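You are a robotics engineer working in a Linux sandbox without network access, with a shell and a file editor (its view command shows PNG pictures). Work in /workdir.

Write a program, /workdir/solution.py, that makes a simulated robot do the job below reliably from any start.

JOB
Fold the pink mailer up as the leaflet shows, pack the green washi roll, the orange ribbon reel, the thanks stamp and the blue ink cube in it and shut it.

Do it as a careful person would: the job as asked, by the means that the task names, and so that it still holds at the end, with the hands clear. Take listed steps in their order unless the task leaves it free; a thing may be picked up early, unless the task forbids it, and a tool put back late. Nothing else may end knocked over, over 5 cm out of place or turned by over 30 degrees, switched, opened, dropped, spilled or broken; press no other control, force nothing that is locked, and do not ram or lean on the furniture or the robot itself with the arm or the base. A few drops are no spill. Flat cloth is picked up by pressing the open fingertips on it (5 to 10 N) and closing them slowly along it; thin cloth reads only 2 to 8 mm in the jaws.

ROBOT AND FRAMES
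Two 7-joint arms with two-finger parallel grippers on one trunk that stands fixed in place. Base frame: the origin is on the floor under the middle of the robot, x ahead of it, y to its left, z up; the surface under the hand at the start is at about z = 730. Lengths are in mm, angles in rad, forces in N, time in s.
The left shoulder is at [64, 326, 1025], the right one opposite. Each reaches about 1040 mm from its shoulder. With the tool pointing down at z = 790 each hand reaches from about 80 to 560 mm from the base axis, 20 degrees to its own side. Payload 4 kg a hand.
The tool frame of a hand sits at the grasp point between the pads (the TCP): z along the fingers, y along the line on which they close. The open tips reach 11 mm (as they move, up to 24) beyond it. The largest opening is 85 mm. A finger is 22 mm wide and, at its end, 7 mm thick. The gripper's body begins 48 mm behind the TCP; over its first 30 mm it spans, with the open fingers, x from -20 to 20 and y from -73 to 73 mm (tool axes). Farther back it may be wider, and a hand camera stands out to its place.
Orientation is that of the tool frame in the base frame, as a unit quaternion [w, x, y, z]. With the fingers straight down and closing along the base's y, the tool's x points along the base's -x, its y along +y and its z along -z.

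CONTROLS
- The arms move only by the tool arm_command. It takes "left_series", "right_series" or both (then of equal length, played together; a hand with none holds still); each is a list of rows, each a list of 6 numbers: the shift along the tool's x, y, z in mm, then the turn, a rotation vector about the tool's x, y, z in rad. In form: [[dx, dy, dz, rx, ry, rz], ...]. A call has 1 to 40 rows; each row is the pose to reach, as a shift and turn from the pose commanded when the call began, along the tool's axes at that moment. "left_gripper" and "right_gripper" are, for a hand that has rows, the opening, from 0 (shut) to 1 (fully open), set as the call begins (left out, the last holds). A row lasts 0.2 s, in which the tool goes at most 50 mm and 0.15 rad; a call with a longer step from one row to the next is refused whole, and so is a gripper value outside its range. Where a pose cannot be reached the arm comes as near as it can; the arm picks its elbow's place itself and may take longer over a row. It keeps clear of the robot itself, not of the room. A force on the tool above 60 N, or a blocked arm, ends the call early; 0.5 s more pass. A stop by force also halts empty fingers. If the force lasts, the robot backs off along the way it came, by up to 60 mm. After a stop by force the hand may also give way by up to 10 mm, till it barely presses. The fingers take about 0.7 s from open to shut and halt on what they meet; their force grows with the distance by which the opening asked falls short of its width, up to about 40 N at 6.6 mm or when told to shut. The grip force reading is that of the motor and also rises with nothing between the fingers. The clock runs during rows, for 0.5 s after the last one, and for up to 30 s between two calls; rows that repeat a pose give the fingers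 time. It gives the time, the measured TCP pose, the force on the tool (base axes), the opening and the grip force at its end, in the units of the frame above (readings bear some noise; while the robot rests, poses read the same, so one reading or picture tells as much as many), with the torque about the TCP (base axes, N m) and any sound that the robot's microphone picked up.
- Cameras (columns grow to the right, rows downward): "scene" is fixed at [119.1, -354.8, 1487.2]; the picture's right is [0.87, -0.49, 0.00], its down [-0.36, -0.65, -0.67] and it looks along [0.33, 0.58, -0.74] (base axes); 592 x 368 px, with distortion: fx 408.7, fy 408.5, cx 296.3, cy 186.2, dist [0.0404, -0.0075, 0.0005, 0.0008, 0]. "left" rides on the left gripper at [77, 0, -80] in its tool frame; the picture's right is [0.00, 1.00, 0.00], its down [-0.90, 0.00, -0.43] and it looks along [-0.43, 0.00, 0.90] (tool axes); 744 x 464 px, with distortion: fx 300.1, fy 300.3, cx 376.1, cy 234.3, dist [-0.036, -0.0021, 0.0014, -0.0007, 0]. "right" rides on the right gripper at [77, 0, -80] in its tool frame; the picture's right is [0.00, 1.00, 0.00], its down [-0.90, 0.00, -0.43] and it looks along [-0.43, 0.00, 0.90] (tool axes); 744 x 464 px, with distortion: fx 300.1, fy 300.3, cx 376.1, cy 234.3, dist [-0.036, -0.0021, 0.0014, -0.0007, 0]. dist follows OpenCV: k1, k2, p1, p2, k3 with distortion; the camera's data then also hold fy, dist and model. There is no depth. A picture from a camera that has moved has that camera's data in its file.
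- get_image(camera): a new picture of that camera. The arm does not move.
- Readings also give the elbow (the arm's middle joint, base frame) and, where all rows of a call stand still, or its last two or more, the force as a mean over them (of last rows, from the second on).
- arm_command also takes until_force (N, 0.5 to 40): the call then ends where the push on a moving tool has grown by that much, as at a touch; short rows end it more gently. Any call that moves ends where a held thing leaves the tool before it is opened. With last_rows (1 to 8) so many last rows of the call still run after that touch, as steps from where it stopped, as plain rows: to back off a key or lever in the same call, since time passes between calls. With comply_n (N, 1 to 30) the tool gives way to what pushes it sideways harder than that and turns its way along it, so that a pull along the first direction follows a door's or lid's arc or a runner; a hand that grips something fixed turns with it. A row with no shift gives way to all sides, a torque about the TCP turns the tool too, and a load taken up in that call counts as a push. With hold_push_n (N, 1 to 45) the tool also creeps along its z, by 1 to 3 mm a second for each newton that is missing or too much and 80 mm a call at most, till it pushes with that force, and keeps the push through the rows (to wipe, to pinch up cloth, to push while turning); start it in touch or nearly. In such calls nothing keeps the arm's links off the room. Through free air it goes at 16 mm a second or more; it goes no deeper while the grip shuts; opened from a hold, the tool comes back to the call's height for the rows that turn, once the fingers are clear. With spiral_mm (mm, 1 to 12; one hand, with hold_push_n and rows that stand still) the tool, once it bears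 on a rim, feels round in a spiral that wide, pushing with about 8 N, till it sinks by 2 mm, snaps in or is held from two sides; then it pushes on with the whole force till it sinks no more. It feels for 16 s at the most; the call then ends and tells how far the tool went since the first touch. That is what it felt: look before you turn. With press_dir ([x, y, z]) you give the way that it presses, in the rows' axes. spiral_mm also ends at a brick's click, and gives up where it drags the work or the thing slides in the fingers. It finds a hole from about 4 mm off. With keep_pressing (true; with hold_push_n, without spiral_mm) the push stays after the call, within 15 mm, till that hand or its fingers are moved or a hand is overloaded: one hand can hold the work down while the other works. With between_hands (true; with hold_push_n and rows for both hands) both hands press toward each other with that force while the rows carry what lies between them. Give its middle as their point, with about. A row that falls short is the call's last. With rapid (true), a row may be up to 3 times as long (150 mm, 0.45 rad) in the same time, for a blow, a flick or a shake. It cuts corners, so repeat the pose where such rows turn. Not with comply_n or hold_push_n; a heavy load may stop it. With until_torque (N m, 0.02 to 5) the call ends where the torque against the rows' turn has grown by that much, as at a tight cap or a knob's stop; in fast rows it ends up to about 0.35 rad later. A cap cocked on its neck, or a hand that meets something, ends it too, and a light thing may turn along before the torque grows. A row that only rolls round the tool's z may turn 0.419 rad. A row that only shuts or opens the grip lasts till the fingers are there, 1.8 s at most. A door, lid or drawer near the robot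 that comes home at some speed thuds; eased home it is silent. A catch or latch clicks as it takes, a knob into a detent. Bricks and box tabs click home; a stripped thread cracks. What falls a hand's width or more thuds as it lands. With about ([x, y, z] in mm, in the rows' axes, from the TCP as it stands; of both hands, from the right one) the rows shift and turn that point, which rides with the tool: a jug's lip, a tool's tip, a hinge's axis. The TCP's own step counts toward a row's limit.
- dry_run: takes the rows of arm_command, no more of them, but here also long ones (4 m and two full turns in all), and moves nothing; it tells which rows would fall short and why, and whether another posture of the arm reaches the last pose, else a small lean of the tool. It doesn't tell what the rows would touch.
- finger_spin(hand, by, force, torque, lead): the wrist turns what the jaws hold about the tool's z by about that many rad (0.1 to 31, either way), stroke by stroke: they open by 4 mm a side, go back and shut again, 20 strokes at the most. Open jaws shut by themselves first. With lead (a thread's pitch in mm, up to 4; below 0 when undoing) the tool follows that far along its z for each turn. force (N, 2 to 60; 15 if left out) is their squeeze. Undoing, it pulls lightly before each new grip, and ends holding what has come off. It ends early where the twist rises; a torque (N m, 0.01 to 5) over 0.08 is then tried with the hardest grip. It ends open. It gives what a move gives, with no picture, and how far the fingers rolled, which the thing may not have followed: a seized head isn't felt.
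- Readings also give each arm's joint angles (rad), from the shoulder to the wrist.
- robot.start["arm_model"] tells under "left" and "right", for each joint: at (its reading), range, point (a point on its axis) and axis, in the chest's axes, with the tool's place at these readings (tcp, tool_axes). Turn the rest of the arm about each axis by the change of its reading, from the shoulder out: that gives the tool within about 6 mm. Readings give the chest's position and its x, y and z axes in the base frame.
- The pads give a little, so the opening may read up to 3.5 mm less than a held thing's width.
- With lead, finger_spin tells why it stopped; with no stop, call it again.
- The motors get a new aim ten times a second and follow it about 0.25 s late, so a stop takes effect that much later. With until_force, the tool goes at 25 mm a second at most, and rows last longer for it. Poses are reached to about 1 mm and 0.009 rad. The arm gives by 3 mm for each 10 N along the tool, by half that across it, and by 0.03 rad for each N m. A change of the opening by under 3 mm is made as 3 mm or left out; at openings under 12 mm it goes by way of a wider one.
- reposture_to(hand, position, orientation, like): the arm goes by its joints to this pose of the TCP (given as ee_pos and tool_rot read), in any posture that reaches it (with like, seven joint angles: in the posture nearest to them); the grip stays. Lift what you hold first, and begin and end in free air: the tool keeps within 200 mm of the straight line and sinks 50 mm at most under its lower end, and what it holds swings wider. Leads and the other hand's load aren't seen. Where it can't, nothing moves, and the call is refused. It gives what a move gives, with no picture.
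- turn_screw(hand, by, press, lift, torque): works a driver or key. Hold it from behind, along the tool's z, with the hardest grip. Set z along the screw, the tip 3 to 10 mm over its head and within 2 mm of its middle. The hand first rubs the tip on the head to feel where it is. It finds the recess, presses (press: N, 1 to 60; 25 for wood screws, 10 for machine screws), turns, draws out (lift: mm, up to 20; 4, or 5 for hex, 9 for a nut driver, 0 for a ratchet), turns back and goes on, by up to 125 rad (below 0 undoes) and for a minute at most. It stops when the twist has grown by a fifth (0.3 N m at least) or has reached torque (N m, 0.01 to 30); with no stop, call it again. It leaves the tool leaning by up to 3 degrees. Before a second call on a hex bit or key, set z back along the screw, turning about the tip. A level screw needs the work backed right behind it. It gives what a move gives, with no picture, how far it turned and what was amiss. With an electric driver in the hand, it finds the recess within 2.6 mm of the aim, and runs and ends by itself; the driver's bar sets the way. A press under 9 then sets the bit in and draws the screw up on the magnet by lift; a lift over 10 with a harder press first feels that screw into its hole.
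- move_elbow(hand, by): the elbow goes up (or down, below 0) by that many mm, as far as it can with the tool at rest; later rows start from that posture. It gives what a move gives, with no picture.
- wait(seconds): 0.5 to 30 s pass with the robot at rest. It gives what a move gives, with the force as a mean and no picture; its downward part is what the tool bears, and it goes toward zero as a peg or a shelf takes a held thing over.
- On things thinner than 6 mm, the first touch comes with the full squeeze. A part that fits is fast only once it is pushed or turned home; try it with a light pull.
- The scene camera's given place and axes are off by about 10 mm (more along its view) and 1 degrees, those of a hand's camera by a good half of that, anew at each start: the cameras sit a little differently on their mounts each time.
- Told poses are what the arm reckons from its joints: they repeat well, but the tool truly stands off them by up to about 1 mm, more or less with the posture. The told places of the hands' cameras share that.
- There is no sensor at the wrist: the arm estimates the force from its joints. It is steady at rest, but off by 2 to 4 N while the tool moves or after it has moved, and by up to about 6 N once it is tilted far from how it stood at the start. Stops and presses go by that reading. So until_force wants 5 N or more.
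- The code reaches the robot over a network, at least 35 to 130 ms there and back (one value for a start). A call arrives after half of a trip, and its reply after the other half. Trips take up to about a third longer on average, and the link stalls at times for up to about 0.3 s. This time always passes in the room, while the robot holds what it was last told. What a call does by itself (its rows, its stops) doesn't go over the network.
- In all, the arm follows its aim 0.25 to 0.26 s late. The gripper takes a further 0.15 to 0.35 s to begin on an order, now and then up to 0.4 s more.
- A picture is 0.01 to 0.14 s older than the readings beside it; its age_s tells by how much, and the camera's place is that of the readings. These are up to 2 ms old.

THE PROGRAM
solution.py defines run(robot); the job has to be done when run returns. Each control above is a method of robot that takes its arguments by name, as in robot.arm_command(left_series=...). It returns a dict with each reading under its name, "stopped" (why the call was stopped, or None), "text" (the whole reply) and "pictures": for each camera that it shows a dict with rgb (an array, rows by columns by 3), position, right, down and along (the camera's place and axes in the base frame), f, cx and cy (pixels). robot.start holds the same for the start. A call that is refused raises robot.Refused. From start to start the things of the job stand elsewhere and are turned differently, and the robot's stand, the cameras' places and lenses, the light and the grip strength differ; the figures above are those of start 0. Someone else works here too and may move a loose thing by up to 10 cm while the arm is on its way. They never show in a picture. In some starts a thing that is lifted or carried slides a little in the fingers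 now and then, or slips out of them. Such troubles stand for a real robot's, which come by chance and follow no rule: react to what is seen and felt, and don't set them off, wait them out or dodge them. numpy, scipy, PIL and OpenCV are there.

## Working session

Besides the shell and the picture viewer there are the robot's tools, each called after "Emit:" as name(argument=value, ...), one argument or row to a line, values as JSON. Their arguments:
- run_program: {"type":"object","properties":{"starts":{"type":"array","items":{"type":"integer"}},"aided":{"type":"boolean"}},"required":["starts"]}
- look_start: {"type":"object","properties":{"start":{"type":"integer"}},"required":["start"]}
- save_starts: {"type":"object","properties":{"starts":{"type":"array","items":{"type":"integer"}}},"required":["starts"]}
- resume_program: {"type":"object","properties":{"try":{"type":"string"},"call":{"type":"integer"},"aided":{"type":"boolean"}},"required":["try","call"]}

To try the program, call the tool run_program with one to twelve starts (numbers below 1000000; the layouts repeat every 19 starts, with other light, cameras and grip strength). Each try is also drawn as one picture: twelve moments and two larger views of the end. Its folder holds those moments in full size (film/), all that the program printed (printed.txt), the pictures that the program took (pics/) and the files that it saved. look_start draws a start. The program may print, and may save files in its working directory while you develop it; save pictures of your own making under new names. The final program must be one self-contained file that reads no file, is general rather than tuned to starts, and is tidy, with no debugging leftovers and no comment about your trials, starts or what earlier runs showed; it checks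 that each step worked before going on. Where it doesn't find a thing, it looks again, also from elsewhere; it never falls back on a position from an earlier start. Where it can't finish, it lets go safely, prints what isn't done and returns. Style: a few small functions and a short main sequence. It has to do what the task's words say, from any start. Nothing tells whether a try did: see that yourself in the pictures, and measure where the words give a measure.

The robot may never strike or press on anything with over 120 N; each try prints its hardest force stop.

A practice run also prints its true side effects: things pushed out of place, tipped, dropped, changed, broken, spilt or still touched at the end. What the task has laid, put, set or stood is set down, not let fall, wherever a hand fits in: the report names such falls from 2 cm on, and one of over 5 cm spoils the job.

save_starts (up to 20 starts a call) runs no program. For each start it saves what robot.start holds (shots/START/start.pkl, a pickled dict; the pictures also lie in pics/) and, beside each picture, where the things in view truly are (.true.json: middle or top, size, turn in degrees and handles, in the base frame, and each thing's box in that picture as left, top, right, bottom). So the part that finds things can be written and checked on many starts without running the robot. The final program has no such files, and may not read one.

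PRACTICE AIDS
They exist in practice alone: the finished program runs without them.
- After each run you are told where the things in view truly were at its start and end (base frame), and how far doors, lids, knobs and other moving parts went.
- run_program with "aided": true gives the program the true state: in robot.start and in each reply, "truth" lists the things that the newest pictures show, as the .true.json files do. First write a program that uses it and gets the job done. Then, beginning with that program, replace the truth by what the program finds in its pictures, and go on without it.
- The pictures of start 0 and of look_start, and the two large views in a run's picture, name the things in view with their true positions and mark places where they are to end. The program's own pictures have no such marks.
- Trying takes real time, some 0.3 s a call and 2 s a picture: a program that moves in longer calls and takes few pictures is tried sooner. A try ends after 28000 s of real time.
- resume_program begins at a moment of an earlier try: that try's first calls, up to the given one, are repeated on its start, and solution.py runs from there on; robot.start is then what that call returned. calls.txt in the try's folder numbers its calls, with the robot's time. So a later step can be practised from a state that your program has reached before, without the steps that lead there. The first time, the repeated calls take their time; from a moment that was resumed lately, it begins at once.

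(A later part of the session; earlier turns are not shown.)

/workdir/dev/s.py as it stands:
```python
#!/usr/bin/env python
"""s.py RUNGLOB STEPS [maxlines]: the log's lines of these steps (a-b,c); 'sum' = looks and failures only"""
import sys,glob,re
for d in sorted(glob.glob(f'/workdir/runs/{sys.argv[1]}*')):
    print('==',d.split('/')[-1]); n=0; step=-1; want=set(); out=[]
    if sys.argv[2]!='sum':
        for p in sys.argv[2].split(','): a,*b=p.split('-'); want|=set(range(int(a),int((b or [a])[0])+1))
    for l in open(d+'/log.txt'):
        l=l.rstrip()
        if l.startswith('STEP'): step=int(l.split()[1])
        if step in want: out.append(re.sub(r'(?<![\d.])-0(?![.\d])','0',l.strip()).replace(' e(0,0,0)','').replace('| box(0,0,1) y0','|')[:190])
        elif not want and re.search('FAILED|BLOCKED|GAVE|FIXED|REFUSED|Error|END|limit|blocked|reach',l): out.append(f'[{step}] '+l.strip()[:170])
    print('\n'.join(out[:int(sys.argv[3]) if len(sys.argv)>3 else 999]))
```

Emit:
run_program(
  starts=[222,322,323,325,326,327,328,329],
  aided=true,
)

```text
start 222: the program ran to its end; ended at 618 s after 334 calls; force stops 0; side effects: none; picture: runs/064_start222/film.png
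truly, at the start (base frame, mm): pink mailer middle [391.0, 138.0, 731.0], turned -119.0 degrees; green washi roll middle [327.0, -165.0, 743.0], turned 93.0 degrees; pink mailer inside top [395.0, 136.0, 733.0], turned -119.0 degrees; orange ribbon reel middle [431.0, -246.0, 743.0], turned -107.0 degrees; thanks stamp middle [331.0, -251.0, 743.0], turned -81.0 degrees; blue ink cube middle [427.0, -160.0, 743.0], turned -93.0 degrees; pink mailer lid middle [557.0, 46.0, 731.0], turned to -0.0 degrees (shut 90.0, open 0.0); pink mailer back wall middle [475.0, 92.0, 731.0], turned to -0.0 degrees (shut 90.0, open 0.0); pink mailer left lid wing middle [612.0, 141.0, 731.0], turned to 0.0 degrees (shut 90.0, open 0.0); pink mailer left back ear middle [534.0, 200.0, 731.0], turned to 0.0 degrees (shut 90.0, open 0.0); pink mailer tuck flap middle [635.0, 1.0, 731.0], turned to -0.0 degrees (shut 90.0, open 0.0); pink mailer right lid wing middle [504.0, -51.0, 731.0], turned to 0.0 degrees (shut 90.0, open 0.0); pink mailer right back ear middle [413.0, -16.0, 731.0], turned to 0.0 degrees (shut 90.0, open 0.0); box leaflet middle [812.0, 93.0, 863.0], turned -90.0 degrees; pink mailer left outer wall middle [455.0, 252.0, 731.0], turned to 0.0 degrees (shut 90.0, open 0.0); bamboo tray middle [379.0, -205.0, 737.0], turned -87.0 degrees
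truly, at the end (base frame, mm): pink mailer left wall top middle [445.0, 297.0, 795.0], turned to 89.2 degrees (shut 90.0, open 0.0); pink mailer left outer wall middle [445.0, 301.0, 763.0], turned to 89.6 degrees (shut 90.0, open 0.0); pink mailer left lid wing middle [445.0, 288.0, 769.0], turned to 93.6 degrees (shut 90.0, open 0.0); pink mailer left inner wall middle [445.0, 293.0, 764.0], turned to 90.1 degrees (shut 90.0, open 0.0); pink mailer right wall top middle [448.0, 107.0, 795.0], turned to 83.3 degrees (shut 90.0, open 0.0); pink mailer lid middle [447.0, 202.0, 792.0], turned to 91.0 degrees (shut 90.0, open 0.0); pink mailer right lid wing middle [448.0, 117.0, 769.0], turned to 94.0 degrees (shut 90.0, open 0.0); pink mailer right outer wall middle [448.0, 104.0, 763.0], turned to 89.6 degrees (shut 90.0, open 0.0); pink mailer right inner wall middle [448.0, 111.0, 764.0], turned to 96.0 degrees (shut 90.0, open 0.0); pink mailer front wall middle [382.0, 201.0, 763.0], turned to 89.3 degrees (shut 90.0, open 0.0); pink mailer tuck flap middle [385.0, 201.0, 762.0], turned to 88.6 degrees (shut 90.0, open 0.0); pink mailer back wall middle [510.0, 203.0, 763.0], turned to 91.1 degrees (shut 90.0, open 0.0); bamboo tray middle [379.0, -205.0, 737.0], turned -87.0 degrees
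truly, parts that move: pink mailer lid turns from 90 (shut) to 0 (open) degrees: -0 at the start, -0.9 to 91 on the way, 91 at the end; pink mailer back wall turns from 90 (shut) to 0 (open) degrees: -0 at the start, -0.1 to 91.2 on the way, 91.1 at the end; pink mailer left lid wing turns from 90 (shut) to 0 (open) degrees: 0 at the start, 0 to 172 on the way, 93.6 at the end; pink mailer left back ear turns from 90 (shut) to 0 (open) degrees: 0 at the start, -1.4 to 135.6 on the way, 89.6 at the end; pink mailer tuck flap turns from 90 (shut) to 0 (open) degrees: -0 at the start, -0 to 120.9 on the way, 88.6 at the end; pink mailer right lid wing turns from 90 (shut) to 0 (open) degrees: 0 at the start, 0 to 172 on the way, 94 at the end; pink mailer right back ear turns from 90 (shut) to 0 (open) degrees: 0 at the start, -1.4 to 138.7 on the way, 89.6 at the end; pink mailer left outer wall turns from 90 (shut) to 0 (open) degrees: 0 at the start, -0.1 to 90.5 on the way, 89.6 at the end
16 pack the things: 2 tries
END

start 322: the program ran to its end; ended at 199 s after 113 calls; force stops 0; side effects: none; picture: runs/064_start322/film.png
truly, at the start (base frame, mm): pink mailer middle [418.0, 205.0, 731.0], turned -121.0 degrees; green washi roll middle [334.0, -97.0, 743.0], turned 85.0 degrees; pink mailer inside top [421.0, 203.0, 733.0], turned -121.0 degrees; orange ribbon reel middle [427.0, -191.0, 743.0], turned -115.0 degrees; thanks stamp middle [327.0, -183.0, 743.0], turned -89.0 degrees; blue ink cube middle [434.0, -106.0, 743.0], turned -101.0 degrees; bamboo tray middle [380.0, -144.0, 737.0], turned -95.0 degrees; pink mailer back wall middle [500.0, 156.0, 731.0], turned to -0.0 degrees (shut 90.0, open 0.0); pink mailer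 right back ear middle [435.0, 50.0, 731.0], turned to 0.0 degrees (shut 90.0, open 0.0); pink mailer right outer wall middle [351.0, 93.0, 731.0], turned to 0.0 degrees (shut 90.0, open 0.0); pink mailer right wall top middle [333.0, 64.0, 731.0], turned to 0.0 degrees (shut 90.0, open 0.0); pink mailer lid middle [580.0, 107.0, 731.0], turned to -0.0 degrees (shut 90.0, open 0.0); pink mailer front wall middle [336.0, 254.0, 731.0], turned to 0.0 degrees (shut 90.0, open 0.0); pink mailer right lid wing middle [524.0, 12.0, 731.0], turned to 0.0 degrees (shut 90.0, open 0.0); pink mailer right inner wall middle [315.0, 34.0, 731.0], turned to 0.0 degrees (shut 90.0, open 0.0); pink mailer right front ear middle [273.0, 147.0, 731.0], turned to -0.0 degrees (shut 90.0, open 0.0)
truly, at the end (base frame, mm): pink mailer middle [410.0, 305.0, 741.0], turned -89.0 degrees; green washi roll middle [334.0, -97.0, 743.0], turned 85.0 degrees; pink mailer inside top [414.0, 305.0, 742.0], turned -89.0 degrees; orange ribbon reel middle [427.0, -191.0, 743.0], turned -115.0 degrees; thanks stamp middle [327.0, -183.0, 743.0], turned -89.0 degrees; blue ink cube middle [434.0, -106.0, 743.0], turned -101.0 degrees; pink mailer right front ear middle [331.0, 181.0, 776.0], turned to 0.2 degrees (shut 90.0, open 0.0); pink mailer left front ear middle [328.0, 428.0, 776.0], turned to 0.0 degrees (shut 90.0, open 0.0); pink mailer left inner wall middle [407.0, 504.0, 741.0], turned to -0.1 degrees (shut 90.0, open 0.0); pink mailer right wall top middle [412.0, 140.0, 741.0], turned to -0.1 degrees (shut 90.0, open 0.0); pink mailer left wall top middle [408.0, 470.0, 741.0], turned to -0.1 degrees (shut 90.0, open 0.0); pink mailer right outer wall middle [411.0, 175.0, 741.0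], turned to 0.1 degrees (shut 90.0, open 0.0); pink mailer right inner wall middle [412.0, 106.0, 741.0], turned to -0.0 degrees (shut 90.0, open 0.0); pink mailer left outer wall middle [408.0, 435.0, 741.0], turned to 0.1 degrees (shut 90.0, open 0.0); pink mailer right back ear middle [505.0, 183.0, 733.0], turned to 0.4 degrees (shut 90.0, open 0.0); pink mailer left back ear middle [502.0, 430.0, 733.0], turned to 0.3 degrees (shut 90.0, open 0.0)
truly, parts that move: pink mailer back wall turns from 90 (shut) to 0 (open) degrees: -0 at the start, -0.1 to 43.1 on the way, 10 at the end; pink mailer right back ear turns from 90 (shut) to 0 (open) degrees: 0 at the start, 0 to 0.4 on the way, 0.4 at the end; pink mailer right outer wall turns from 90 (shut) to 0 (open) degrees: 0 at the start, 0 to 0.3 on the way, 0.1 at the end; pink mailer right wall top turns from 90 (shut) to 0 (open) degrees: 0 at the start, -0.2 to 0 on the way, -0.1 at the end; pink mailer lid turns from 90 (shut) to 0 (open) degrees: -0 at the start, -2.9 to 0.6 on the way, -2 at the end; pink mailer front wall turns from 90 (shut) to 0 (open) degrees: 0 at the start, 0 to 128.9 on the way, 48.2 at the end; pink mailer right lid wing turns from 90 (shut) to 0 (open) degrees: 0 at the start, 0 to 0.6 on the way, 0.6 at the end; pink mailer right inner wall turns from 90 (shut) to 0 (open) degrees: 0 at the start, -0.1 to 0 on the way, -0 at the end
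2 fold the front wall: 3 tries
3 lift the back wall: 4 tries
GAVE UP lift the back wall

start 323: the program ran to its end; ended at 592 s after 328 calls; force stops 0; side effects: none; picture: runs/064_start323/film.png
truly, at the start (base frame, mm): pink mailer middle [412.0, 252.0, 731.0], turned -63.0 degrees; green washi roll middle [314.0, -5.0, 743.0], turned 75.0 degrees; pink mailer inside top [416.0, 254.0, 733.0], turned -63.0 degrees; orange ribbon reel middle [387.0, -114.0, 743.0], turned -125.0 degrees; thanks stamp middle [291.0, -88.0, 743.0], turned -99.0 degrees; blue ink cube middle [410.0, -31.0, 743.0], turned -111.0 degrees; pink mailer lid middle [581.0, 338.0, 731.0], turned to -0.0 degrees (shut 90.0, open 0.0); pink mailer left lid wing middle [531.0, 437.0, 731.0], turned to 0.0 degrees (shut 90.0, open 0.0); pink mailer back wall middle [497.0, 296.0, 731.0], turned to -0.0 degrees (shut 90.0, open 0.0); pink mailer left back ear middle [439.0, 405.0, 731.0], turned to 0.0 degrees (shut 90.0, open 0.0); pink mailer tuck flap middle [661.0, 380.0, 731.0], turned to -0.0 degrees (shut 90.0, open 0.0); pink mailer right lid wing middle [632.0, 241.0, 731.0], turned to 0.0 degrees (shut 90.0, open 0.0); bamboo tray middle [351.0, -59.0, 737.0], turned -105.0 degrees; pink mailer left outer wall middle [353.0, 367.0, 731.0], turned to 0.0 degrees (shut 90.0, open 0.0); pink mailer right back ear middle [553.0, 185.0, 731.0], turned to 0.0 degrees (shut 90.0, open 0.0); box leaflet middle [808.0, 270.0, 863.0], turned -94.0 degrees
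truly, at the end (base frame, mm): pink mailer left wall top middle [452.0, 298.0, 795.0], turned to 88.0 degrees (shut 90.0, open 0.0); pink mailer left outer wall middle [452.0, 302.0, 763.0], turned to 89.6 degrees (shut 90.0, open 0.0); pink mailer left lid wing middle [452.0, 288.0, 769.0], turned to 94.9 degrees (shut 90.0, open 0.0); pink mailer left inner wall middle [452.0, 295.0, 764.0], turned to 91.3 degrees (shut 90.0, open 0.0); pink mailer right wall top middle [455.0, 108.0, 795.0], turned to 78.3 degrees (shut 90.0, open 0.0); pink mailer lid middle [454.0, 203.0, 792.0], turned to 91.0 degrees (shut 90.0, open 0.0); pink mailer right lid wing middle [455.0, 118.0, 769.0], turned to 95.0 degrees (shut 90.0, open 0.0); pink mailer right outer wall middle [455.0, 105.0, 763.0], turned to 89.7 degrees (shut 90.0, open 0.0); pink mailer right inner wall middle [455.0, 112.0, 765.0], turned to 100.9 degrees (shut 90.0, open 0.0); pink mailer front wall middle [389.0, 202.0, 763.0], turned to 89.2 degrees (shut 90.0, open 0.0); pink mailer tuck flap middle [392.0, 202.0, 762.0], turned to 88.6 degrees (shut 90.0, open 0.0); bamboo tray middle [351.0, -59.0, 737.0], turned -105.0 degrees; pink mailer back wall middle [517.0, 204.0, 763.0], turned to 91.1 degrees (shut 90.0, open 0.0); teal t-shirt middle [588.0, -250.0, 763.0], its own corners (two of the hem, then the upper outer ends) [[509.0, -197.0, 732.0], [684.0, -177.0, 735.0], [655.0, -245.0, 731.0], [566.0, -253.0, 731.0]], the middle of its top edge [652.0, -267.0, 732.0], 18% lying open; box leaflet middle [809.0, 270.0, 863.0], turned -95.0 degrees
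truly, parts that move: pink mailer lid turns from 90 (shut) to 0 (open) degrees: -0 at the start, -1.1 to 91 on the way, 91 at the end; pink mailer left lid wing turns from 90 (shut) to 0 (open) degrees: 0 at the start, -0.6 to 172 on the way, 94.9 at the end; pink mailer back wall turns from 90 (shut) to 0 (open) degrees: -0 at the start, -0.1 to 91.2 on the way, 91.1 at the end; pink mailer left back ear turns from 90 (shut) to 0 (open) degrees: 0 at the start, -1.3 to 135.8 on the way, 89.6 at the end; pink mailer tuck flap turns from 90 (shut) to 0 (open) degrees: -0 at the start, -0 to 117.5 on the way, 88.6 at the end; pink mailer right lid wing turns from 90 (shut) to 0 (open) degrees: 0 at the start, 0 to 172 on the way, 95 at the end; pink mailer left outer wall turns from 90 (shut) to 0 (open) degrees: 0 at the start, -0.1 to 90.5 on the way, 89.6 at the end; pink mailer right back ear turns from 90 (shut) to 0 (open) degrees: 0 at the start, -1.3 to 137.4 on the way, 89.6 at the end
END

start 325: the program ran to its end; ended at 604 s after 324 calls; force stops 0; side effects: none; picture: runs/064_start325/film.png
truly, at the start (base frame, mm): pink mailer middle [407.0, 174.0, 731.0], turned -108.0 degrees; green washi roll middle [363.0, -150.0, 743.0], turned 87.0 degrees; pink mailer inside top [411.0, 172.0, 733.0], turned -108.0 degrees; orange ribbon reel middle [458.0, -241.0, 743.0], turned -113.0 degrees; thanks stamp middle [359.0, -236.0, 743.0], turned -87.0 degrees; blue ink cube middle [463.0, -155.0, 743.0], turned -99.0 degrees; bamboo tray middle [411.0, -196.0, 737.0], turned -93.0 degrees; teal t-shirt middle [638.0, -350.0, 763.0], its own corners (two of the hem, then the upper outer ends) [[559.0, -297.0, 732.0], [734.0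, -277.0, 735.0], [705.0, -345.0, 731.0], [616.0, -353.0, 731.0]], the middle of its top edge [702.0, -367.0, 732.0], 18% lying open; pink mailer left back ear middle [534.0, 263.0, 731.0], turned to 0.0 degrees (shut 90.0, open 0.0); pink mailer back wall middle [498.0, 145.0, 731.0], turned to -0.0 degrees (shut 90.0, open 0.0); pink mailer left outer wall middle [446.0, 297.0, 731.0], turned to 0.0 degrees (shut 90.0, open 0.0); pink mailer left lid wing middle [622.0, 221.0, 731.0], turned to 0.0 degrees (shut 90.0, open 0.0); pink mailer left wall top middle [457.0, 331.0, 731.0], turned to 0.0 degrees (shut 90.0, open 0.0); pink mailer lid middle [587.0, 116.0, 731.0], turned to -0.0 degrees (shut 90.0, open 0.0); pink mailer left inner wall middle [467.0, 363.0, 731.0], turned to 0.0 degrees (shut 90.0, open 0.0); pink mailer left front ear middle [354.0, 320.0, 731.0], turned to -0.0 degrees (shut 90.0, open 0.0)
truly, at the end (base frame, mm): pink mailer left wall top middle [448.0, 297.0, 795.0], turned to 87.5 degrees (shut 90.0, open 0.0); pink mailer left outer wall middle [448.0, 301.0, 763.0], turned to 89.6 degrees (shut 90.0, open 0.0); pink mailer left lid wing middle [448.0, 287.0, 769.0], turned to 95.1 degrees (shut 90.0, open 0.0); pink mailer left inner wall middle [448.0, 293.0, 764.0], turned to 91.8 degrees (shut 90.0, open 0.0); pink mailer right wall top middle [453.0, 107.0, 795.0], turned to 85.0 degrees (shut 90.0, open 0.0); pink mailer lid middle [451.0, 202.0, 792.0], turned to 91.1 degrees (shut 90.0, open 0.0); pink mailer right lid wing middle [453.0, 117.0, 769.0], turned to 93.8 degrees (shut 90.0, open 0.0); pink mailer right outer wall middle [453.0, 104.0, 763.0], turned to 89.6 degrees (shut 90.0, open 0.0); pink mailer right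 inner wall middle [453.0, 111.0, 764.0], turned to 94.4 degrees (shut 90.0, open 0.0); pink mailer front wall middle [386.0, 200.0, 763.0], turned to 89.3 degrees (shut 90.0, open 0.0); pink mailer tuck flap middle [389.0, 200.0, 762.0], turned to 88.5 degrees (shut 90.0, open 0.0); pink mailer back wall middle [514.0, 204.0, 763.0], turned to 91.1 degrees (shut 90.0, open 0.0); bamboo tray middle [411.0, -196.0, 737.0], turned -93.0 degrees
truly, parts that move: pink mailer left back ear turns from 90 (shut) to 0 (open) degrees: 0 at the start, -1.3 to 137.6 on the way, 89.6 at the end; pink mailer back wall turns from 90 (shut) to 0 (open) degrees: -0 at the start, -0.1 to 136 on the way, 91.1 at the end; pink mailer left outer wall turns from 90 (shut) to 0 (open) degrees: 0 at the start, 0 to 90.5 on the way, 89.6 at the end; pink mailer left lid wing turns from 90 (shut) to 0 (open) degrees: 0 at the start, -0.3 to 172 on the way, 95.1 at the end; pink mailer left wall top turns from 90 (shut) to 0 (open) degrees: 0 at the start, -0.1 to 91.5 on the way, 87.5 at the end; pink mailer lid turns from 90 (shut) to 0 (open) degrees: -0 at the start, -2 to 91.1 on the way, 91.1 at the end; pink mailer left inner wall turns from 90 (shut) to 0 (open) degrees: 0 at the start, -0.1 to 139.3 on the way, 91.8 at the end; pink mailer left front ear turns from 90 (shut) to 0 (open) degrees: -0 at the start, -0 to 139.9 on the way, 89.6 at the end
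END

start 326: the program ran to its end; ended at 121 s after 61 calls; force stops 1, the hardest at 60 N; side effects: swap box is still touched; picture: runs/064_start326/film.png
truly, at the start (base frame, mm): pink mailer middle [415.0, 193.0, 731.0], turned -75.0 degrees; green washi roll middle [344.0, -119.0, 743.0], turned 104.0 degrees; pink mailer inside top [419.0, 194.0, 733.0], turned -75.0 degrees; orange ribbon reel middle [461.0, -179.0, 743.0], turned -96.0 degrees; thanks stamp middle [364.0, -202.0, 743.0], turned -70.0 degrees; blue ink cube middle [441.0, -95.0, 743.0], turned -82.0 degrees; bamboo tray middle [402.0, -149.0, 737.0], turned -76.0 degrees; teal t-shirt middle [638.0, -349.0, 763.0], its own corners (two of the hem, then the upper outer ends) [[559.0, -297.0, 732.0], [734.0, -276.0, 735.0], [705.0, -345.0, 731.0], [617.0, -353.0, 731.0]], the middle of its top edge [702.0, -366.0, 732.0], 18% lying open; pink mailer back wall middle [507.0, 218.0, 731.0], turned to -0.0 degrees (shut 90.0, open 0.0); pink mailer right back ear middle [539.0, 98.0, 731.0], turned to 0.0 degrees (shut 90.0, open 0.0); pink mailer lid middle [598.0, 243.0, 731.0], turned to -0.0 degrees (shut 90.0, open 0.0); pink mailer right inner wall middle [468.0, 1.0, 731.0], turned to 0.0 degrees (shut 90.0, open 0.0); pink mailer right lid wing middle [628.0, 137.0, 731.0], turned to 0.0 degrees (shut 90.0, open 0.0); pink mailer right outer wall middle [450.0, 67.0, 731.0], turned to 0.0 degrees (shut 90.0, open 0.0); pink mailer left back ear middle [473.0, 337.0, 731.0], turned to 0.0 degrees (shut 90.0, open 0.0); pink mailer right wall top middle [459.0, 34.0, 731.0], turned to 0.0 degrees (shut 90.0, open 0.0)
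truly, at the end (base frame, mm): pink mailer middle [447.0, 204.0, 731.0], turned -69.0 degrees; green washi roll middle [344.0, -119.0, 743.0], turned 104.0 degrees; pink mailer inside top [451.0, 206.0, 733.0], turned -69.0 degrees; orange ribbon reel middle [461.0, -179.0, 743.0], turned -96.0 degrees; thanks stamp middle [364.0, -202.0, 743.0], turned -70.0 degrees; blue ink cube middle [441.0, -95.0, 743.0], turned -82.0 degrees; pink mailer front wall middle [359.0, 170.0, 731.0], turned to 0.0 degrees (shut 90.0, open 0.0); pink mailer back wall middle [537.0, 239.0, 732.0], turned to 0.0 degrees (shut 90.0, open 0.0); pink mailer right front ear middle [404.0, 55.0, 732.0], turned to 0.1 degrees (shut 90.0, open 0.0); pink mailer right outer wall middle [494.0, 83.0, 732.0], turned to 0.4 degrees (shut 90.0, open 0.0); pink mailer left outer wall middle [400.0, 326.0, 732.0], turned to 0.7 degrees (shut 90.0, open 0.0); pink mailer right back ear middle [580.0, 123.0, 732.0], turned to 0.3 degrees (shut 90.0, open 0.0); pink mailer left back ear middle [491.0, 354.0, 732.0], turned to 0.4 degrees (shut 90.0, open 0.0); pink mailer left front ear middle [315.0, 286.0, 732.0], turned to 0.2 degrees (shut 90.0, open 0.0); pink mailer right wall top middle [507.0, 51.0, 732.0], turned to -0.3 degrees (shut 90.0, open 0.0); pink mailer left wall top middle [388.0, 358.0, 732.0], turned to -0.1 degrees (shut 90.0, open 0.0)
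truly, parts that move: pink mailer back wall turns from 90 (shut) to 0 (open) degrees: -0 at the start, -0 to 0.1 on the way, 0 at the end; pink mailer right back ear turns from 90 (shut) to 0 (open) degrees: 0 at the start, 0 to 0.4 on the way, 0.3 at the end; pink mailer lid turns from 90 (shut) to 0 (open) degrees: -0 at the start, -0.1 to -0 on the way, -0.1 at the end; pink mailer right inner wall turns from 90 (shut) to 0 (open) degrees: 0 at the start, 0 to 0 on the way, -0 at the end; pink mailer right lid wing turns from 90 (shut) to 0 (open) degrees: 0 at the start, 0 to 0 on the way, 0 at the end; pink mailer right outer wall turns from 90 (shut) to 0 (open) degrees: 0 at the start, 0 to 0.5 on the way, 0.4 at the end; pink mailer left back ear turns from 90 (shut) to 0 (open) degrees: 0 at the start, 0 to 0.4 on the way, 0.4 at the end; pink mailer right wall top turns from 90 (shut) to 0 (open) degrees: 0 at the start, -0.3 to 0 on the way, -0.3 at the end
1 lift the front wall: 4 tries
GAVE UP lift the front wall

start 327: the program ran to its end; ended at 619 s after 365 calls; force stops 0; side effects: none; picture: runs/064_start327/film.png
truly, at the start (base frame, mm): pink mailer middle [439.0, 279.0, 731.0], turned -102.0 degrees; green washi roll middle [504.0, -35.0, 743.0], turned 84.0 degrees; pink mailer inside top [443.0, 279.0, 733.0], turned -102.0 degrees; orange ribbon reel middle [596.0, -131.0, 743.0], turned -116.0 degrees; thanks stamp middle [496.0, -121.0, 743.0], turned -89.0 degrees; blue ink cube middle [604.0, -45.0, 743.0], turned -102.0 degrees; pink mailer left back ear middle [556.0, 381.0, 731.0], turned to 0.0 degrees (shut 90.0, open 0.0); pink mailer left outer wall middle [465.0, 407.0, 731.0], turned to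 0.0 degrees (shut 90.0, open 0.0); pink mailer back wall middle [532.0, 260.0, 731.0], turned to -0.0 degrees (shut 90.0, open 0.0); bamboo tray middle [550.0, -83.0, 737.0], turned -96.0 degrees; pink mailer left wall top middle [472.0, 441.0, 731.0], turned to 0.0 degrees (shut 90.0, open 0.0); pink mailer left inner wall middle [479.0, 474.0, 731.0], turned to 0.0 degrees (shut 90.0, open 0.0); pink mailer left front ear middle [372.0, 420.0, 731.0], turned to -0.0 degrees (shut 90.0, open 0.0); pink mailer left lid wing middle [648.0, 349.0, 731.0], turned to 0.0 degrees (shut 90.0, open 0.0); pink mailer front wall middle [345.0, 299.0, 731.0], turned to 0.0 degrees (shut 90.0, open 0.0); pink mailer lid middle [624.0, 241.0, 731.0], turned to -0.0 degrees (shut 90.0, open 0.0)
truly, at the end (base frame, mm): pink mailer middle [491.0, 291.0, 731.0], turned -90.0 degrees; green washi roll middle [504.0, -35.0, 743.0], turned 84.0 degrees; pink mailer inside top [495.0, 291.0, 733.0], turned -90.0 degrees; orange ribbon reel middle [596.0, -131.0, 743.0], turned -116.0 degrees; thanks stamp middle [496.0, -121.0, 743.0], turned -89.0 degrees; blue ink cube middle [604.0, -45.0, 743.0], turned -102.0 degrees; pink mailer right lid wing middle [559.0, 180.0, 858.0], turned to 0.3 degrees (shut 90.0, open 0.0); pink mailer left lid wing middle [559.0, 401.0, 858.0], turned to -0.3 degrees (shut 90.0, open 0.0); pink mailer tuck flap middle [562.0, 291.0, 947.0], turned to 0.6 degrees (shut 90.0, open 0.0); pink mailer right wall top middle [491.0, 196.0, 795.0], turned to 84.4 degrees (shut 90.0, open 0.0); pink mailer left inner wall middle [491.0, 467.0, 762.0], turned to 73.6 degrees (shut 90.0, open 0.0); pink mailer lid middle [559.0, 291.0, 857.0], turned to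 -0.5 degrees (shut 90.0, open 0.0); pink mailer left front ear middle [454.0, 394.0, 762.0], turned to 72.9 degrees (shut 90.0, open 0.0); pink mailer right outer wall middle [491.0, 192.0, 763.0], turned to 89.6 degrees (shut 90.0, open 0.0); pink mailer right inner wall middle [491.0, 199.0, 764.0], turned to 95.0 degrees (shut 90.0, open 0.0); pink mailer left back ear middle [529.0, 396.0, 762.0], turned to 68.4 degrees (shut 90.0, open 0.0)
truly, parts that move: pink mailer left back ear turns from 90 (shut) to 0 (open) degrees: 0 at the start, -1.2 to 136.1 on the way, 68.4 at the end; pink mailer left outer wall turns from 90 (shut) to 0 (open) degrees: 0 at the start, -0.2 to 24.9 on the way, 0.1 at the end; pink mailer back wall turns from 90 (shut) to 0 (open) degrees: -0 at the start, -0.1 to 88.8 on the way, 88.5 at the end; pink mailer left wall top turns from 90 (shut) to 0 (open) degrees: 0 at the start, -2.7 to 11.9 on the way, 1 at the end; pink mailer left inner wall turns from 90 (shut) to 0 (open) degrees: 0 at the start, -0.1 to 140.7 on the way, 73.6 at the end; pink mailer left front ear turns from 90 (shut) to 0 (open) degrees: -0 at the start, -0 to 138.9 on the way, 72.9 at the end; pink mailer left lid wing turns from 90 (shut) to 0 (open) degrees: 0 at the start, -3.3 to 0.6 on the way, -0.3 at the end; pink mailer front wall turns from 90 (shut) to 0 (open) degrees: 0 at the start, 0 to 130 on the way, 89.9 at the end
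1 lift the front wall: 3 tries
13 lock the right wall: 4 tries
14 lock the left wall: 4 tries
GAVE UP lock the left wall

start 328: the program ran to its end; ended at 608 s after 333 calls; force stops 0; side effects: none; picture: runs/064_start328/film.png
truly, at the start (base frame, mm): pink mailer middle [460.0, 176.0, 731.0], turned -98.0 degrees; green washi roll middle [417.0, -289.0, 743.0], turned -179.0 degrees; pink mailer inside top [464.0, 175.0, 733.0], turned -98.0 degrees; orange ribbon reel middle [500.0, -187.0, 743.0], turned -19.0 degrees; thanks stamp middle [503.0, -287.0, 743.0], turned 7.0 degrees; blue ink cube middle [414.0, -189.0, 743.0], turned -5.0 degrees; pink mailer back wall middle [555.0, 163.0, 731.0], turned to -0.0 degrees (shut 90.0, open 0.0); pink mailer left back ear middle [570.0, 286.0, 731.0], turned to 0.0 degrees (shut 90.0, open 0.0); pink mailer right back ear middle [538.0, 41.0, 731.0], turned to 0.0 degrees (shut 90.0, open 0.0); pink mailer lid middle [648.0, 151.0, 731.0], turned to -0.0 degrees (shut 90.0, open 0.0); pink mailer left outer wall middle [477.0, 305.0, 731.0], turned to 0.0 degrees (shut 90.0, open 0.0); pink mailer right outer wall middle [443.0, 47.0, 731.0], turned to 0.0 degrees (shut 90.0, open 0.0); pink mailer front wall middle [366.0, 188.0, 731.0], turned to 0.0 degrees (shut 90.0, open 0.0); bamboo tray middle [458.0, -238.0, 737.0], turned 1.0 degrees; pink mailer left wall top middle [482.0, 339.0, 731.0], turned to 0.0 degrees (shut 90.0, open 0.0); pink mailer left lid wing middle [664.0, 260.0, 731.0], turned to 0.0 degrees (shut 90.0, open 0.0)
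truly, at the end (base frame, mm): pink mailer middle [453.0, 205.0, 731.0], turned -88.0 degrees; pink mailer left wall top middle [450.0, 300.0, 795.0], turned to 88.7 degrees (shut 90.0, open 0.0); pink mailer left outer wall middle [450.0, 303.0, 763.0], turned to 89.6 degrees (shut 90.0, open 0.0); pink mailer left lid wing middle [451.0, 290.0, 769.0], turned to 94.5 degrees (shut 90.0, open 0.0); pink mailer left inner wall middle [450.0, 296.0, 764.0], turned to 90.7 degrees (shut 90.0, open 0.0); pink mailer right wall top middle [456.0, 109.0, 795.0], turned to 88.4 degrees (shut 90.0, open 0.0); pink mailer lid middle [453.0, 205.0, 792.0], turned to 91.1 degrees (shut 90.0, open 0.0); pink mailer right lid wing middle [455.0, 119.0, 769.0], turned to 93.0 degrees (shut 90.0, open 0.0); pink mailer right outer wall middle [456.0, 106.0, 763.0], turned to 89.6 degrees (shut 90.0, open 0.0); pink mailer right inner wall middle [455.0, 113.0, 764.0], turned to 91.0 degrees (shut 90.0, open 0.0); pink mailer front wall middle [388.0, 203.0, 763.0], turned to 89.2 degrees (shut 90.0, open 0.0); pink mailer tuck flap middle [392.0, 203.0, 762.0], turned to 88.5 degrees (shut 90.0, open 0.0); pink mailer back wall middle [516.0, 206.0, 763.0], turned to 91.1 degrees (shut 90.0, open 0.0); bamboo tray middle [458.0, -238.0, 737.0], turned 1.0 degrees
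truly, parts that move: pink mailer back wall turns from 90 (shut) to 0 (open) degrees: -0 at the start, -0.1 to 91.2 on the way, 91.1 at the end; pink mailer left back ear turns from 90 (shut) to 0 (open) degrees: 0 at the start, -1.2 to 137.3 on the way, 89.6 at the end; pink mailer right back ear turns from 90 (shut) to 0 (open) degrees: 0 at the start, -1.1 to 136.1 on the way, 89.6 at the end; pink mailer lid turns from 90 (shut) to 0 (open) degrees: -0 at the start, -0 to 91.1 on the way, 91.1 at the end; pink mailer left outer wall turns from 90 (shut) to 0 (open) degrees: 0 at the start, 0 to 90.5 on the way, 89.6 at the end; pink mailer right outer wall turns from 90 (shut) to 0 (open) degrees: 0 at the start, 0 to 90.5 on the way, 89.6 at the end; pink mailer front wall turns from 90 (shut) to 0 (open) degrees: 0 at the start, 0 to 130.5 on the way, 89.2 at the end; pink mailer left wall top turns from 90 (shut) to 0 (open) degrees: 0 at the start, -0.1 to 93.9 on the way, 88.7 at the end
1 lift the front wall: 2 tries
END

start 329: the program ran to its end; ended at 632 s after 332 calls; force stops 0; side effects: none; picture: runs/064_start329/film.png
truly, at the start (base frame, mm): pink mailer middle [405.0, 230.0, 731.0], turned -84.0 degrees; green washi roll middle [380.0, -218.0, 743.0], turned -92.0 degrees; pink mailer inside top [409.0, 230.0, 733.0], turned -84.0 degrees; orange ribbon reel middle [283.0, -128.0, 743.0], turned 68.0 degrees; thanks stamp middle [383.0, -132.0, 743.0], turned 94.0 degrees; blue ink cube middle [280.0, -214.0, 743.0], turned 82.0 degrees; teal t-shirt middle [588.0, -250.0, 763.0], its own corners (two of the hem, then the upper outer ends) [[509.0, -197.0, 732.0], [684.0, -177.0, 735.0], [655.0, -245.0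, 731.0], [566.0, -253.0, 731.0]], the middle of its top edge [652.0, -267.0, 732.0], 18% lying open; pink mailer back wall middle [500.0, 240.0, 731.0], turned to -0.0 degrees (shut 90.0, open 0.0); pink mailer lid middle [594.0, 250.0, 731.0], turned to -0.0 degrees (shut 90.0, open 0.0); pink mailer left back ear middle [486.0, 363.0, 731.0], turned to 0.0 degrees (shut 90.0, open 0.0); pink mailer right back ear middle [512.0, 117.0, 731.0], turned to 0.0 degrees (shut 90.0, open 0.0); pink mailer left outer wall middle [391.0, 359.0, 731.0], turned to 0.0 degrees (shut 90.0, open 0.0); pink mailer left lid wing middle [583.0, 360.0, 731.0], turned to 0.0 degrees (shut 90.0, open 0.0); pink mailer right outer wall middle [419.0, 100.0, 731.0], turned to 0.0 degrees (shut 90.0, open 0.0); pink mailer right lid wing middle [607.0, 141.0, 731.0], turned to 0.0 degrees (shut 90.0, open 0.0); pink mailer left wall top middle [387.0, 394.0, 731.0], turned to 0.0 degrees (shut 90.0, open 0.0)
truly, at the end (base frame, mm): pink mailer left wall top middle [452.0, 296.0, 795.0], turned to 89.0 degrees (shut 90.0, open 0.0); pink mailer left outer wall middle [452.0, 299.0, 763.0], turned to 89.6 degrees (shut 90.0, open 0.0); pink mailer left lid wing middle [453.0, 286.0, 769.0], turned to 92.8 degrees (shut 90.0, open 0.0); pink mailer left inner wall middle [453.0, 292.0, 764.0], turned to 90.3 degrees (shut 90.0, open 0.0); pink mailer right wall top middle [454.0, 105.0, 795.0], turned to 86.0 degrees (shut 90.0, open 0.0); pink mailer lid middle [453.0, 201.0, 792.0], turned to 91.0 degrees (shut 90.0, open 0.0); pink mailer right lid wing middle [454.0, 116.0, 769.0], turned to 95.3 degrees (shut 90.0, open 0.0); pink mailer right outer wall middle [454.0, 102.0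, 763.0], turned to 89.6 degrees (shut 90.0, open 0.0); pink mailer right inner wall middle [454.0, 109.0, 764.0], turned to 93.3 degrees (shut 90.0, open 0.0); pink mailer front wall middle [389.0, 200.0, 763.0], turned to 89.3 degrees (shut 90.0, open 0.0); pink mailer tuck flap middle [392.0, 200.0, 762.0], turned to 88.6 degrees (shut 90.0, open 0.0); pink mailer back wall middle [516.0, 201.0, 763.0], turned to 91.1 degrees (shut 90.0, open 0.0); bamboo tray middle [331.0, -173.0, 737.0], turned 88.0 degrees; box leaflet middle [808.0, 323.0, 863.0], turned -74.0 degrees; teal t-shirt middle [588.0, -250.0, 763.0], its own corners (two of the hem, then the upper outer ends) [[509.0, -197.0, 732.0], [684.0, -177.0, 735.0], [655.0, -245.0, 731.0], [566.0, -253.0, 731.0]], the middle of its top edge [652.0, -267.0, 732.0], 18% lying open
truly, parts that move: pink mailer back wall turns from 90 (shut) to 0 (open) degrees: -0 at the start, -0 to 91.2 on the way, 91.1 at the end; pink mailer lid turns from 90 (shut) to 0 (open) degrees: -0 at the start, -1.1 to 91 on the way, 91 at the end; pink mailer left back ear turns from 90 (shut) to 0 (open) degrees: 0 at the start, -1.3 to 136.9 on the way, 89.6 at the end; pink mailer right back ear turns from 90 (shut) to 0 (open) degrees: 0 at the start, -1.4 to 135.4 on the way, 89.6 at the end; pink mailer left outer wall turns from 90 (shut) to 0 (open) degrees: 0 at the start, -0.1 to 90.5 on the way, 89.6 at the end; pink mailer left lid wing turns from 90 (shut) to 0 (open) degrees: 0 at the start, -0.4 to 172 on the way, 92.8 at the end; pink mailer right outer wall turns from 90 (shut) to 0 (open) degrees: 0 at the start, -0.1 to 90.5 on the way, 89.6 at the end; pink mailer right lid wing turns from 90 (shut) to 0 (open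) degrees: 0 at the start, 0 to 172 on the way, 95.3 at the end
16 pack the things: 2 tries
END
```

```bash
cd /workdir; python dev/s.py 064_start326 0,1 90 | cut -c1-200
```

```text
== 064_start326
STEP 0 find the blank try 1 t=0 real=0
3 t17 l(-30,170,250;183) F(2,1,0) | box(-15,-7,1) y15
4 t19 r(-30,-170,250;177) F(3,-2,0) | box(-15,-7,1) y15
7 t26 l(110,80,170;10) F(1,0,0) | box(-7,2,1) y1
8 t27 r(-71,-157,130;177) F(2,0,0) | box(-7,2,1) y1
11 t29 l(8,-10,130;30) F(1,1,0) | box(6,-2,1) y-1
12 t32 r(-142,-30,120;106) F(1,-2,-2) | box(6,-2,1) y-1
mounts [  0.4  -5.4 -11.3   0.3   0.1  -0.    2.8   1.7 -11.6  -0.1  -0.5   0.1]
LOOK 14 n=True at(415.1,193.1,15.5)  err(0.1,0.1,0.5)
STEP 1 lift the front wall try 1 t=32 real=55
15 t36 l(8,-10,131;30) e(0,0,1) F(0,0,0) |
16 t38 l(8,-10,10;30) F(1,0,0) |
17 t40 l(8,-10,7;30) e(0,0,-3) F(-3,5,28) |
18 t41 l(8,-10,7;30) e(4,3,9) F(4,3,29) |
LOOK 20 n=[90, 70] at(415.0,192.6,15.5)  err(-0.0,-0.4,0.5)
21 t42 r(-142,-30,110;105) F(3,-1,-1) H(4,3,29) | box(0,0,1) y-1
22 t45 r(-132,-29,3;106) e(-7,1,5) F(-8,-4,10) H(4,3,29) | box(0,0,1) y-1
23 t47 r(-131,-29,4;106) e(-6,1,5) F(-19,-7,15) H(5,3,28) | box(0,0,1) y-1
24 t51 r(-16,-30,30;106) e(88,0,-25) F(0,0,0) H(8,4,29) | box(11,1,1) y1
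25 t53 r(-87,-30,60;106) e(0,0,-1) F(2,-2,0) H(8,4,29) | box(11,1,1) y1
LOOK 27 n=[95, 47] at(424.2,195.6,17.1) F=0 err(-0.8,-0.4,0.1)
FAILED lift the front wall
STEP 1 lift the front wall try 2 t=53 real=104
28 t55 r(-143,-30,110;107) e(-1,0,0) F(1,-1,0) H(8,4,29) | box(1,0,1) y0
29 t58 r(-132,-29,4;107) e(-7,1,5) F(-9,-4,11) H(8,4,28) | box(1,0,1) y0
30 t60 r(-131,-29,3;107) e(-6,1,5) F(-20,-5,15) H(9,4,28) | box(1,0,1) y0
31 t62 r(-121,-31,21;107) e(-16,-1,-34) F(2,-2,0) | box(8,1,1) y1  !! stopped in row 11 (left hand): the force on the tool passed its limit at 60 N (the readings are from after the stop); cm
BLOCKED stopped in row 11 (left hand): the force on the tool passed its limit at 60 N (the readings are from after the stop); the commanded pose is now the measured one
32 t64 l(17,11,50;30) e(0,1,-1) F(1,1,0) | box(8,1,1) y1
33 t64 r(-114,-43,68;107) e(-2,1,0) F(2,-2,-1) | box(8,1,1) y1
34 t65 r(-114,-43,110;107) F(1,-1,-3) | box(8,1,1) y1
35 t68 r(-79,-153,230;178) e(0,1,0) F(1,0,0) | box(8,1,1) y1
36 t69 l(17,11,110;30) F(0,1,0) | box(8,1,1) y1
37 t74 l(21,172,230;182) e(0,1,0) F(1,0,0) | box(8,1,1) y1
38 t75 r(-78,-153,230;178) e(0,1,0) F(1,1,0) | box(8,1,1) y1
39 t76 r(-78,-153,230;177) e(1,1,0) F(1,1,0) | box(8,1,1) y1
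LOOK 41 n=[264, 249] at(430.6,199.4,18.4)  err(-0.4,0.4,0.4)
STEP 1 lift the front wall try 3 t=76 real=148
42 t81 l(8,-11,130;30) e(0,-1,0) F(1,0,0) |
43 t83 l(7,-10,10;30) e(-1,0,0) F(2,0,-1) |
44 t85 l(7,-10,6;30) e(-1,0,-4) F(-4,7,27) | box(1,-1,1) y0
45 t87 l(7,-10,6;30) e(4,3,9) F(3,6,28) | box(1,-2,1) y0
LOOK 47 n=[93, 194] at(430.7,198.7,18.5)  err(-1.3,0.7,0.5)
48 t91 r(-143,-29,110;109) e(0,1,0) F(2,-2,-2) H(4,4,28) | box(1,-1,1) y-1
49 t94 r(-132,-29,3;109) e(-6,1,5) F(-8,-3,10) H(2,4,30) | box(1,-1,1) y-1
50 t97 r(-130,-29,3;109) e(-5,1,4) F(-20,-7,15) H(3,4,29) | box(1,-1,1) y-1
51 t102 r(-24,-30,32;109) e(80,0,-23) F(1,-1,0) H(9,3,27) | box(12,0,1) y1
52 t104 r(-94,-30,62;109) F(1,-1,-2) H(7,3,29) | box(12,0,1) y1
LOOK 54 n=[93, 43] at(441.1,201.4,19.9) F=0 err(-0.9,-0.6,-0.1)
FAILED lift the front wall
STEP 1 lift the front wall try 4 t=104 real=211
55 t108 r(-142,-30,110;110) F(2,0,-2) H(8,1,29) | box(0,1,1) y0
56 t111 r(-132,-28,4;110) e(-7,2,5) F(-9,-3,12) H(9,3,28) | box(0,1,1) y0
57 t114 r(-131,-28,3;110) e(-5,2,5) F(-20,-6,16) H(9,2,27) | box(0,1,1) y0
58 t119 r(-21,-30,31;110) e(84,0,-24) F(1,-1,-1) H(9,3,25) | box(6,0,1) y1
59 t121 r(-90,-30,60;110) e(0,0,-1) F(1,-1,-1) H(9,3,30) | box(6,0,1) y1
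LOOK 61 n=[97, 49] at(446.9,204.6,21.3) F=0 err(-0.1,0.6,0.3)
FAILED lift the front wall
GAVE UP lift the front wall
```

```bash
cd /workdir && python dev/s.py 064_start322 1,2,3 75 | cut -c1-170
```

```text
== 064_start322
STEP 1 lift the front wall try 1 t=33 real=58
15 t37 l(8,-10,131;-1) e(0,0,1) F(-3,-2,0) | box(0,-1,1) y0
16 t38 l(8,-10,9;-1) e(0,0,-1) F(-2,0,-1) | box(0,-1,1) y0
17 t40 l(9,-9,7;-1) e(1,1,-3) F(-8,-1,29) | box(0,-1,1) y0
18 t41 l(9,-9,7;-1) e(5,-1,10) F(7,-3,27) | box(0,-1,1) y0
LOOK 20 n=[83, 76] at(418.4,205.1,-30.7)  err(0.4,0.1,0.3)
21 t43 r(-142,-30,110;59) F(1,1,-2) H(7,-3,27) |
22 t46 r(-133,-30,3;60) e(-8,0,4) F(-8,-1,5) H(6,-3,27) |
23 t47 r(-132,-30,3;60) e(-7,0,5) F(-19,2,4) H(7,-3,27) |
24 t52 r(-25,-30,29;61) e(80,0,-26) F(-13,-1,-1) H(12,0,28) | box(8,0,1) y3
25 t53 r(-83,-28,62;59) e(5,2,2) F(1,-1,-2) H(5,1,28) | box(8,0,1) y3
LOOK 27 n=[69, 35] at(425.5,200.4,-28.0) F=22 err(0.5,-0.6,-0.0) F+22
STEP 2 fold the front wall try 1 t=53 real=110
28 t59 r(-44,-45,32;62) e(-1,0,0) F(-1,0,0) H(4,1,28) | box(-1,0,1) y0
29 t60 r(-128,-45,110;62) e(-1,0,0) F(-1,-1,-1) H(4,1,28) | box(-1,0,1) y0
LOOK 31 n=[84, 112] at(425.5,200.7,-27.9) F=0 err(0.5,-0.3,0.1)
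FAILED fold the front wall
STEP 2 fold the front wall try 2 t=60 real=129
32 t62 r(-143,-30,110;62) e(-1,0,0) F(1,-1,1) H(4,1,28) | box(-1,0,1) y0
33 t64 r(-133,-29,3;63) e(-8,1,4) F(-8,-1,5) H(4,1,28) | box(-1,0,1) y0
34 t66 r(-132,-29,3;63) e(-7,1,4) F(-18,0,6) H(5,1,28) | box(-1,0,1) y0
35 t71 r(-29,-31,28;65) e(76,-1,-27) F(-14,-2,-1) H(12,1,27) | box(7,1,1) y2
36 t72 r(-84,-27,62;62) e(8,3,4) F(0,-2,-2) H(3,1,27) | box(7,1,1) y2
LOOK 38 n=[86, 43] at(431.9,197.5,-25.3) F=0 err(-0.1,-0.5,0.7)
FAILED fold the front wall
STEP 2 fold the front wall try 3 t=72 real=163
39 t75 l(5,-13,126;5) e(-3,-3,-4) F(-2,1,0) | box(-2,0,2) y-1
40 t76 l(8,-10,9;5) e(0,0,-1) F(-2,-2,0) | box(-2,0,2) y-1
41 t78 l(9,-10,7;4) e(1,0,-3) F(-7,-2,27) | box(-2,0,1) y-1
42 t80 l(9,-10,7;4) e(4,-1,9) F(5,-3,27) | box(-2,0,1) y-1
LOOK 44 n=[82, 43] at(430.6,197.2,-25.2)  err(0.6,-0.8,0.8)
45 t82 r(-143,-30,110;65) e(-1,0,0) F(-1,0,-2) H(5,-3,27) | box(-1,0,1) y-1
46 t84 r(-133,-29,3;65) e(-8,1,4) F(-8,-3,4) H(5,-3,27) | box(-1,0,1) y-1
47 t86 r(-132,-30,3;65) e(-7,0,4) F(-18,-2,6) H(5,-3,27) | box(-1,0,1) y-1
48 t90 r(-86,-32,61;65) e(18,-2,6) F(-12,-11,17) H(6,0,26) | box(4,1,1) y1 F=67
49 t92 r(-146,-30,81;65) e(4,-4,-5) F(0,0,-2) H(6,-1,27) | box(4,1,1) y1 F=31
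LOOK 51 n=[71, 46] at(434.8,196.2,-23.5) F=31 err(-0.2,0.2,0.5)
52 t97 r(-47,-44,33;67) e(-4,1,1) F(-5,-1,-1) H(6,-1,27) | F=129
53 t98 r(-127,-45,110;67) F(0,-1,0) H(5,-1,28) | F=64
LOOK 55 n=[71, 104] at(435.3,196.2,-23.4) F=64 err(0.3,0.2,0.6)
STEP 3 lift the back wall try 1 t=98 real=232
56 t100 l(-2,-11,105;5) e(-4,-2,-5) F(-2,-2,-1) | box(-3,-1,2) y-1
57 t102 l(9,113,190;0) e(0,1,0) F(-2,-1,0) | box(-3,-1,2) y-1
58 t104 r(-80,-44,21;67) e(-1,1,1) F(0,-1,-1) w60 | box(-3,-1,2) y-1
59 t106 r(-80,-44,21;67) e(-1,1,1) F(-1,-1,3) w3 | box(-16,2,2) y0 F=90
60 t109 r(-145,8,22;90) e(-1,1,1) F(-1,0,2) w3 | box(-104,74,2) y23
61 t110 r(-65,-44,22;90) e(-1,1,1) F(0,0,2) w3 | box(-1,0,2) y0
62 t111 l(117,-11,129;0) e(1,-1,-1) F(-1,1,2) | box(-1,0,2) y0
63 t112 l(116,-11,9;0) e(0,-1,-1) F(-4,-1,0) | box(-1,0,2) y0
64 t114 l(116,-11,6;0) e(0,-1,-4) F(-10,0,28) | box(-1,0,2) y0
65 t117 r(-25,-45,110;88) e(0,0,1) F(-2,-3,0) H(-7,-1,27) w3 | box(18,-1,46) y1 t44 F=56 B=43
66 t120 l(115,199,199;30) e(-5,-1,-1) F(-2,0,0) | box(19,0,46) y1 t42 B=41
67 t122 r(-24,-44,22;91) e(0,1,1) F(1,-1,1) w3 | box(40,1,2) y1 F=90 B=3
68 t123 r(-24,-44,21;90) e(0,1,0) F(0,-1,-1) w60 | box(42,0,9) y1 t7 F=66 B=9
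69 t125 r(-24,-44,111;90) e(0,1,1) F(-1,-1,-2) w60 | box(42,0,12) y1 t9 F=63 B=11
LOOK 71 n=[221, 163] at(445.8,306.9,0.6) B=10 F=64 err(33.8,1.9,-0.4)
FAILED lift the back wall
STEP 3 lift the back wall try 2 t=125 real=310
72 t127 l(41,196,199;30) e(0,0,-1) F(-2,-1,1) | box(-34,-2,12) y0 t9
73 t129 l(53,-13,189;0) e(0,0,-1) F(-1,1,0) | box(-34,-2,12) y0 t9 lid=-2
74 t130 r(-80,-43,20;91) e(0,2,0) F(0,0,0) w60 | box(-36,0,2) y0 F=46 B=3
75 t132 r(-80,-44,20;91) e(0,1,0) F(0,0,-1) | box(-36,0,8) y0 t6 F=48 B=8
BLOCKED not gripped
76 t133 l(73,7,230;0) e(0,0,-1) F(-2,0,0) | box(-36,0,8) y0 t6
77 t134 r(-80,-69,64;91) e(-1,1,1) F(1,-1,-2) | box(-35,-1,12) y0 t9 B=11
78 t135 r(-79,-69,110;91) e(0,1,0) F(0,0,-2) | box(-35,-1,12) y0 t9
79 t138 r(-32,-169,230;178) e(0,1,0) F(0,0,-2) | box(-35,-1,12) y0 t9
80 t139 l(74,7,230;0) e(0,0,-1) F(-3,-1,1) | box(-35,-1,12) y0 t9
81 t144 l(-28,171,229;183) e(0,0,-1) F(-1,1,0) | box(-35,-1,12) y0 t9
82 t145 r(-31,-168,230;178) e(1,1,0) F(-1,0,-3) | box(-35,-1,12) y0 t9
83 t146 r(-31,-168,230;178) e(1,1,0) F(-1,0,-3) | box(-35,-1,12) y0 t9
LOOK 85 n=[265, 272] at(469.4,325.5,2.6)  err(58.4,19.5,1.6)
STEP 3 lift the back wall try 3 t=146 real=347
86 t148 l(-46,154,229;182) e(0,0,-1) F(-2,1,0) | box(-59,-17,12) y-2 t9
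87 t153 l(51,-32,189;0) e(0,1,-1) F(-3,0,-2) | box(-59,-17,12) y-2 t9
```

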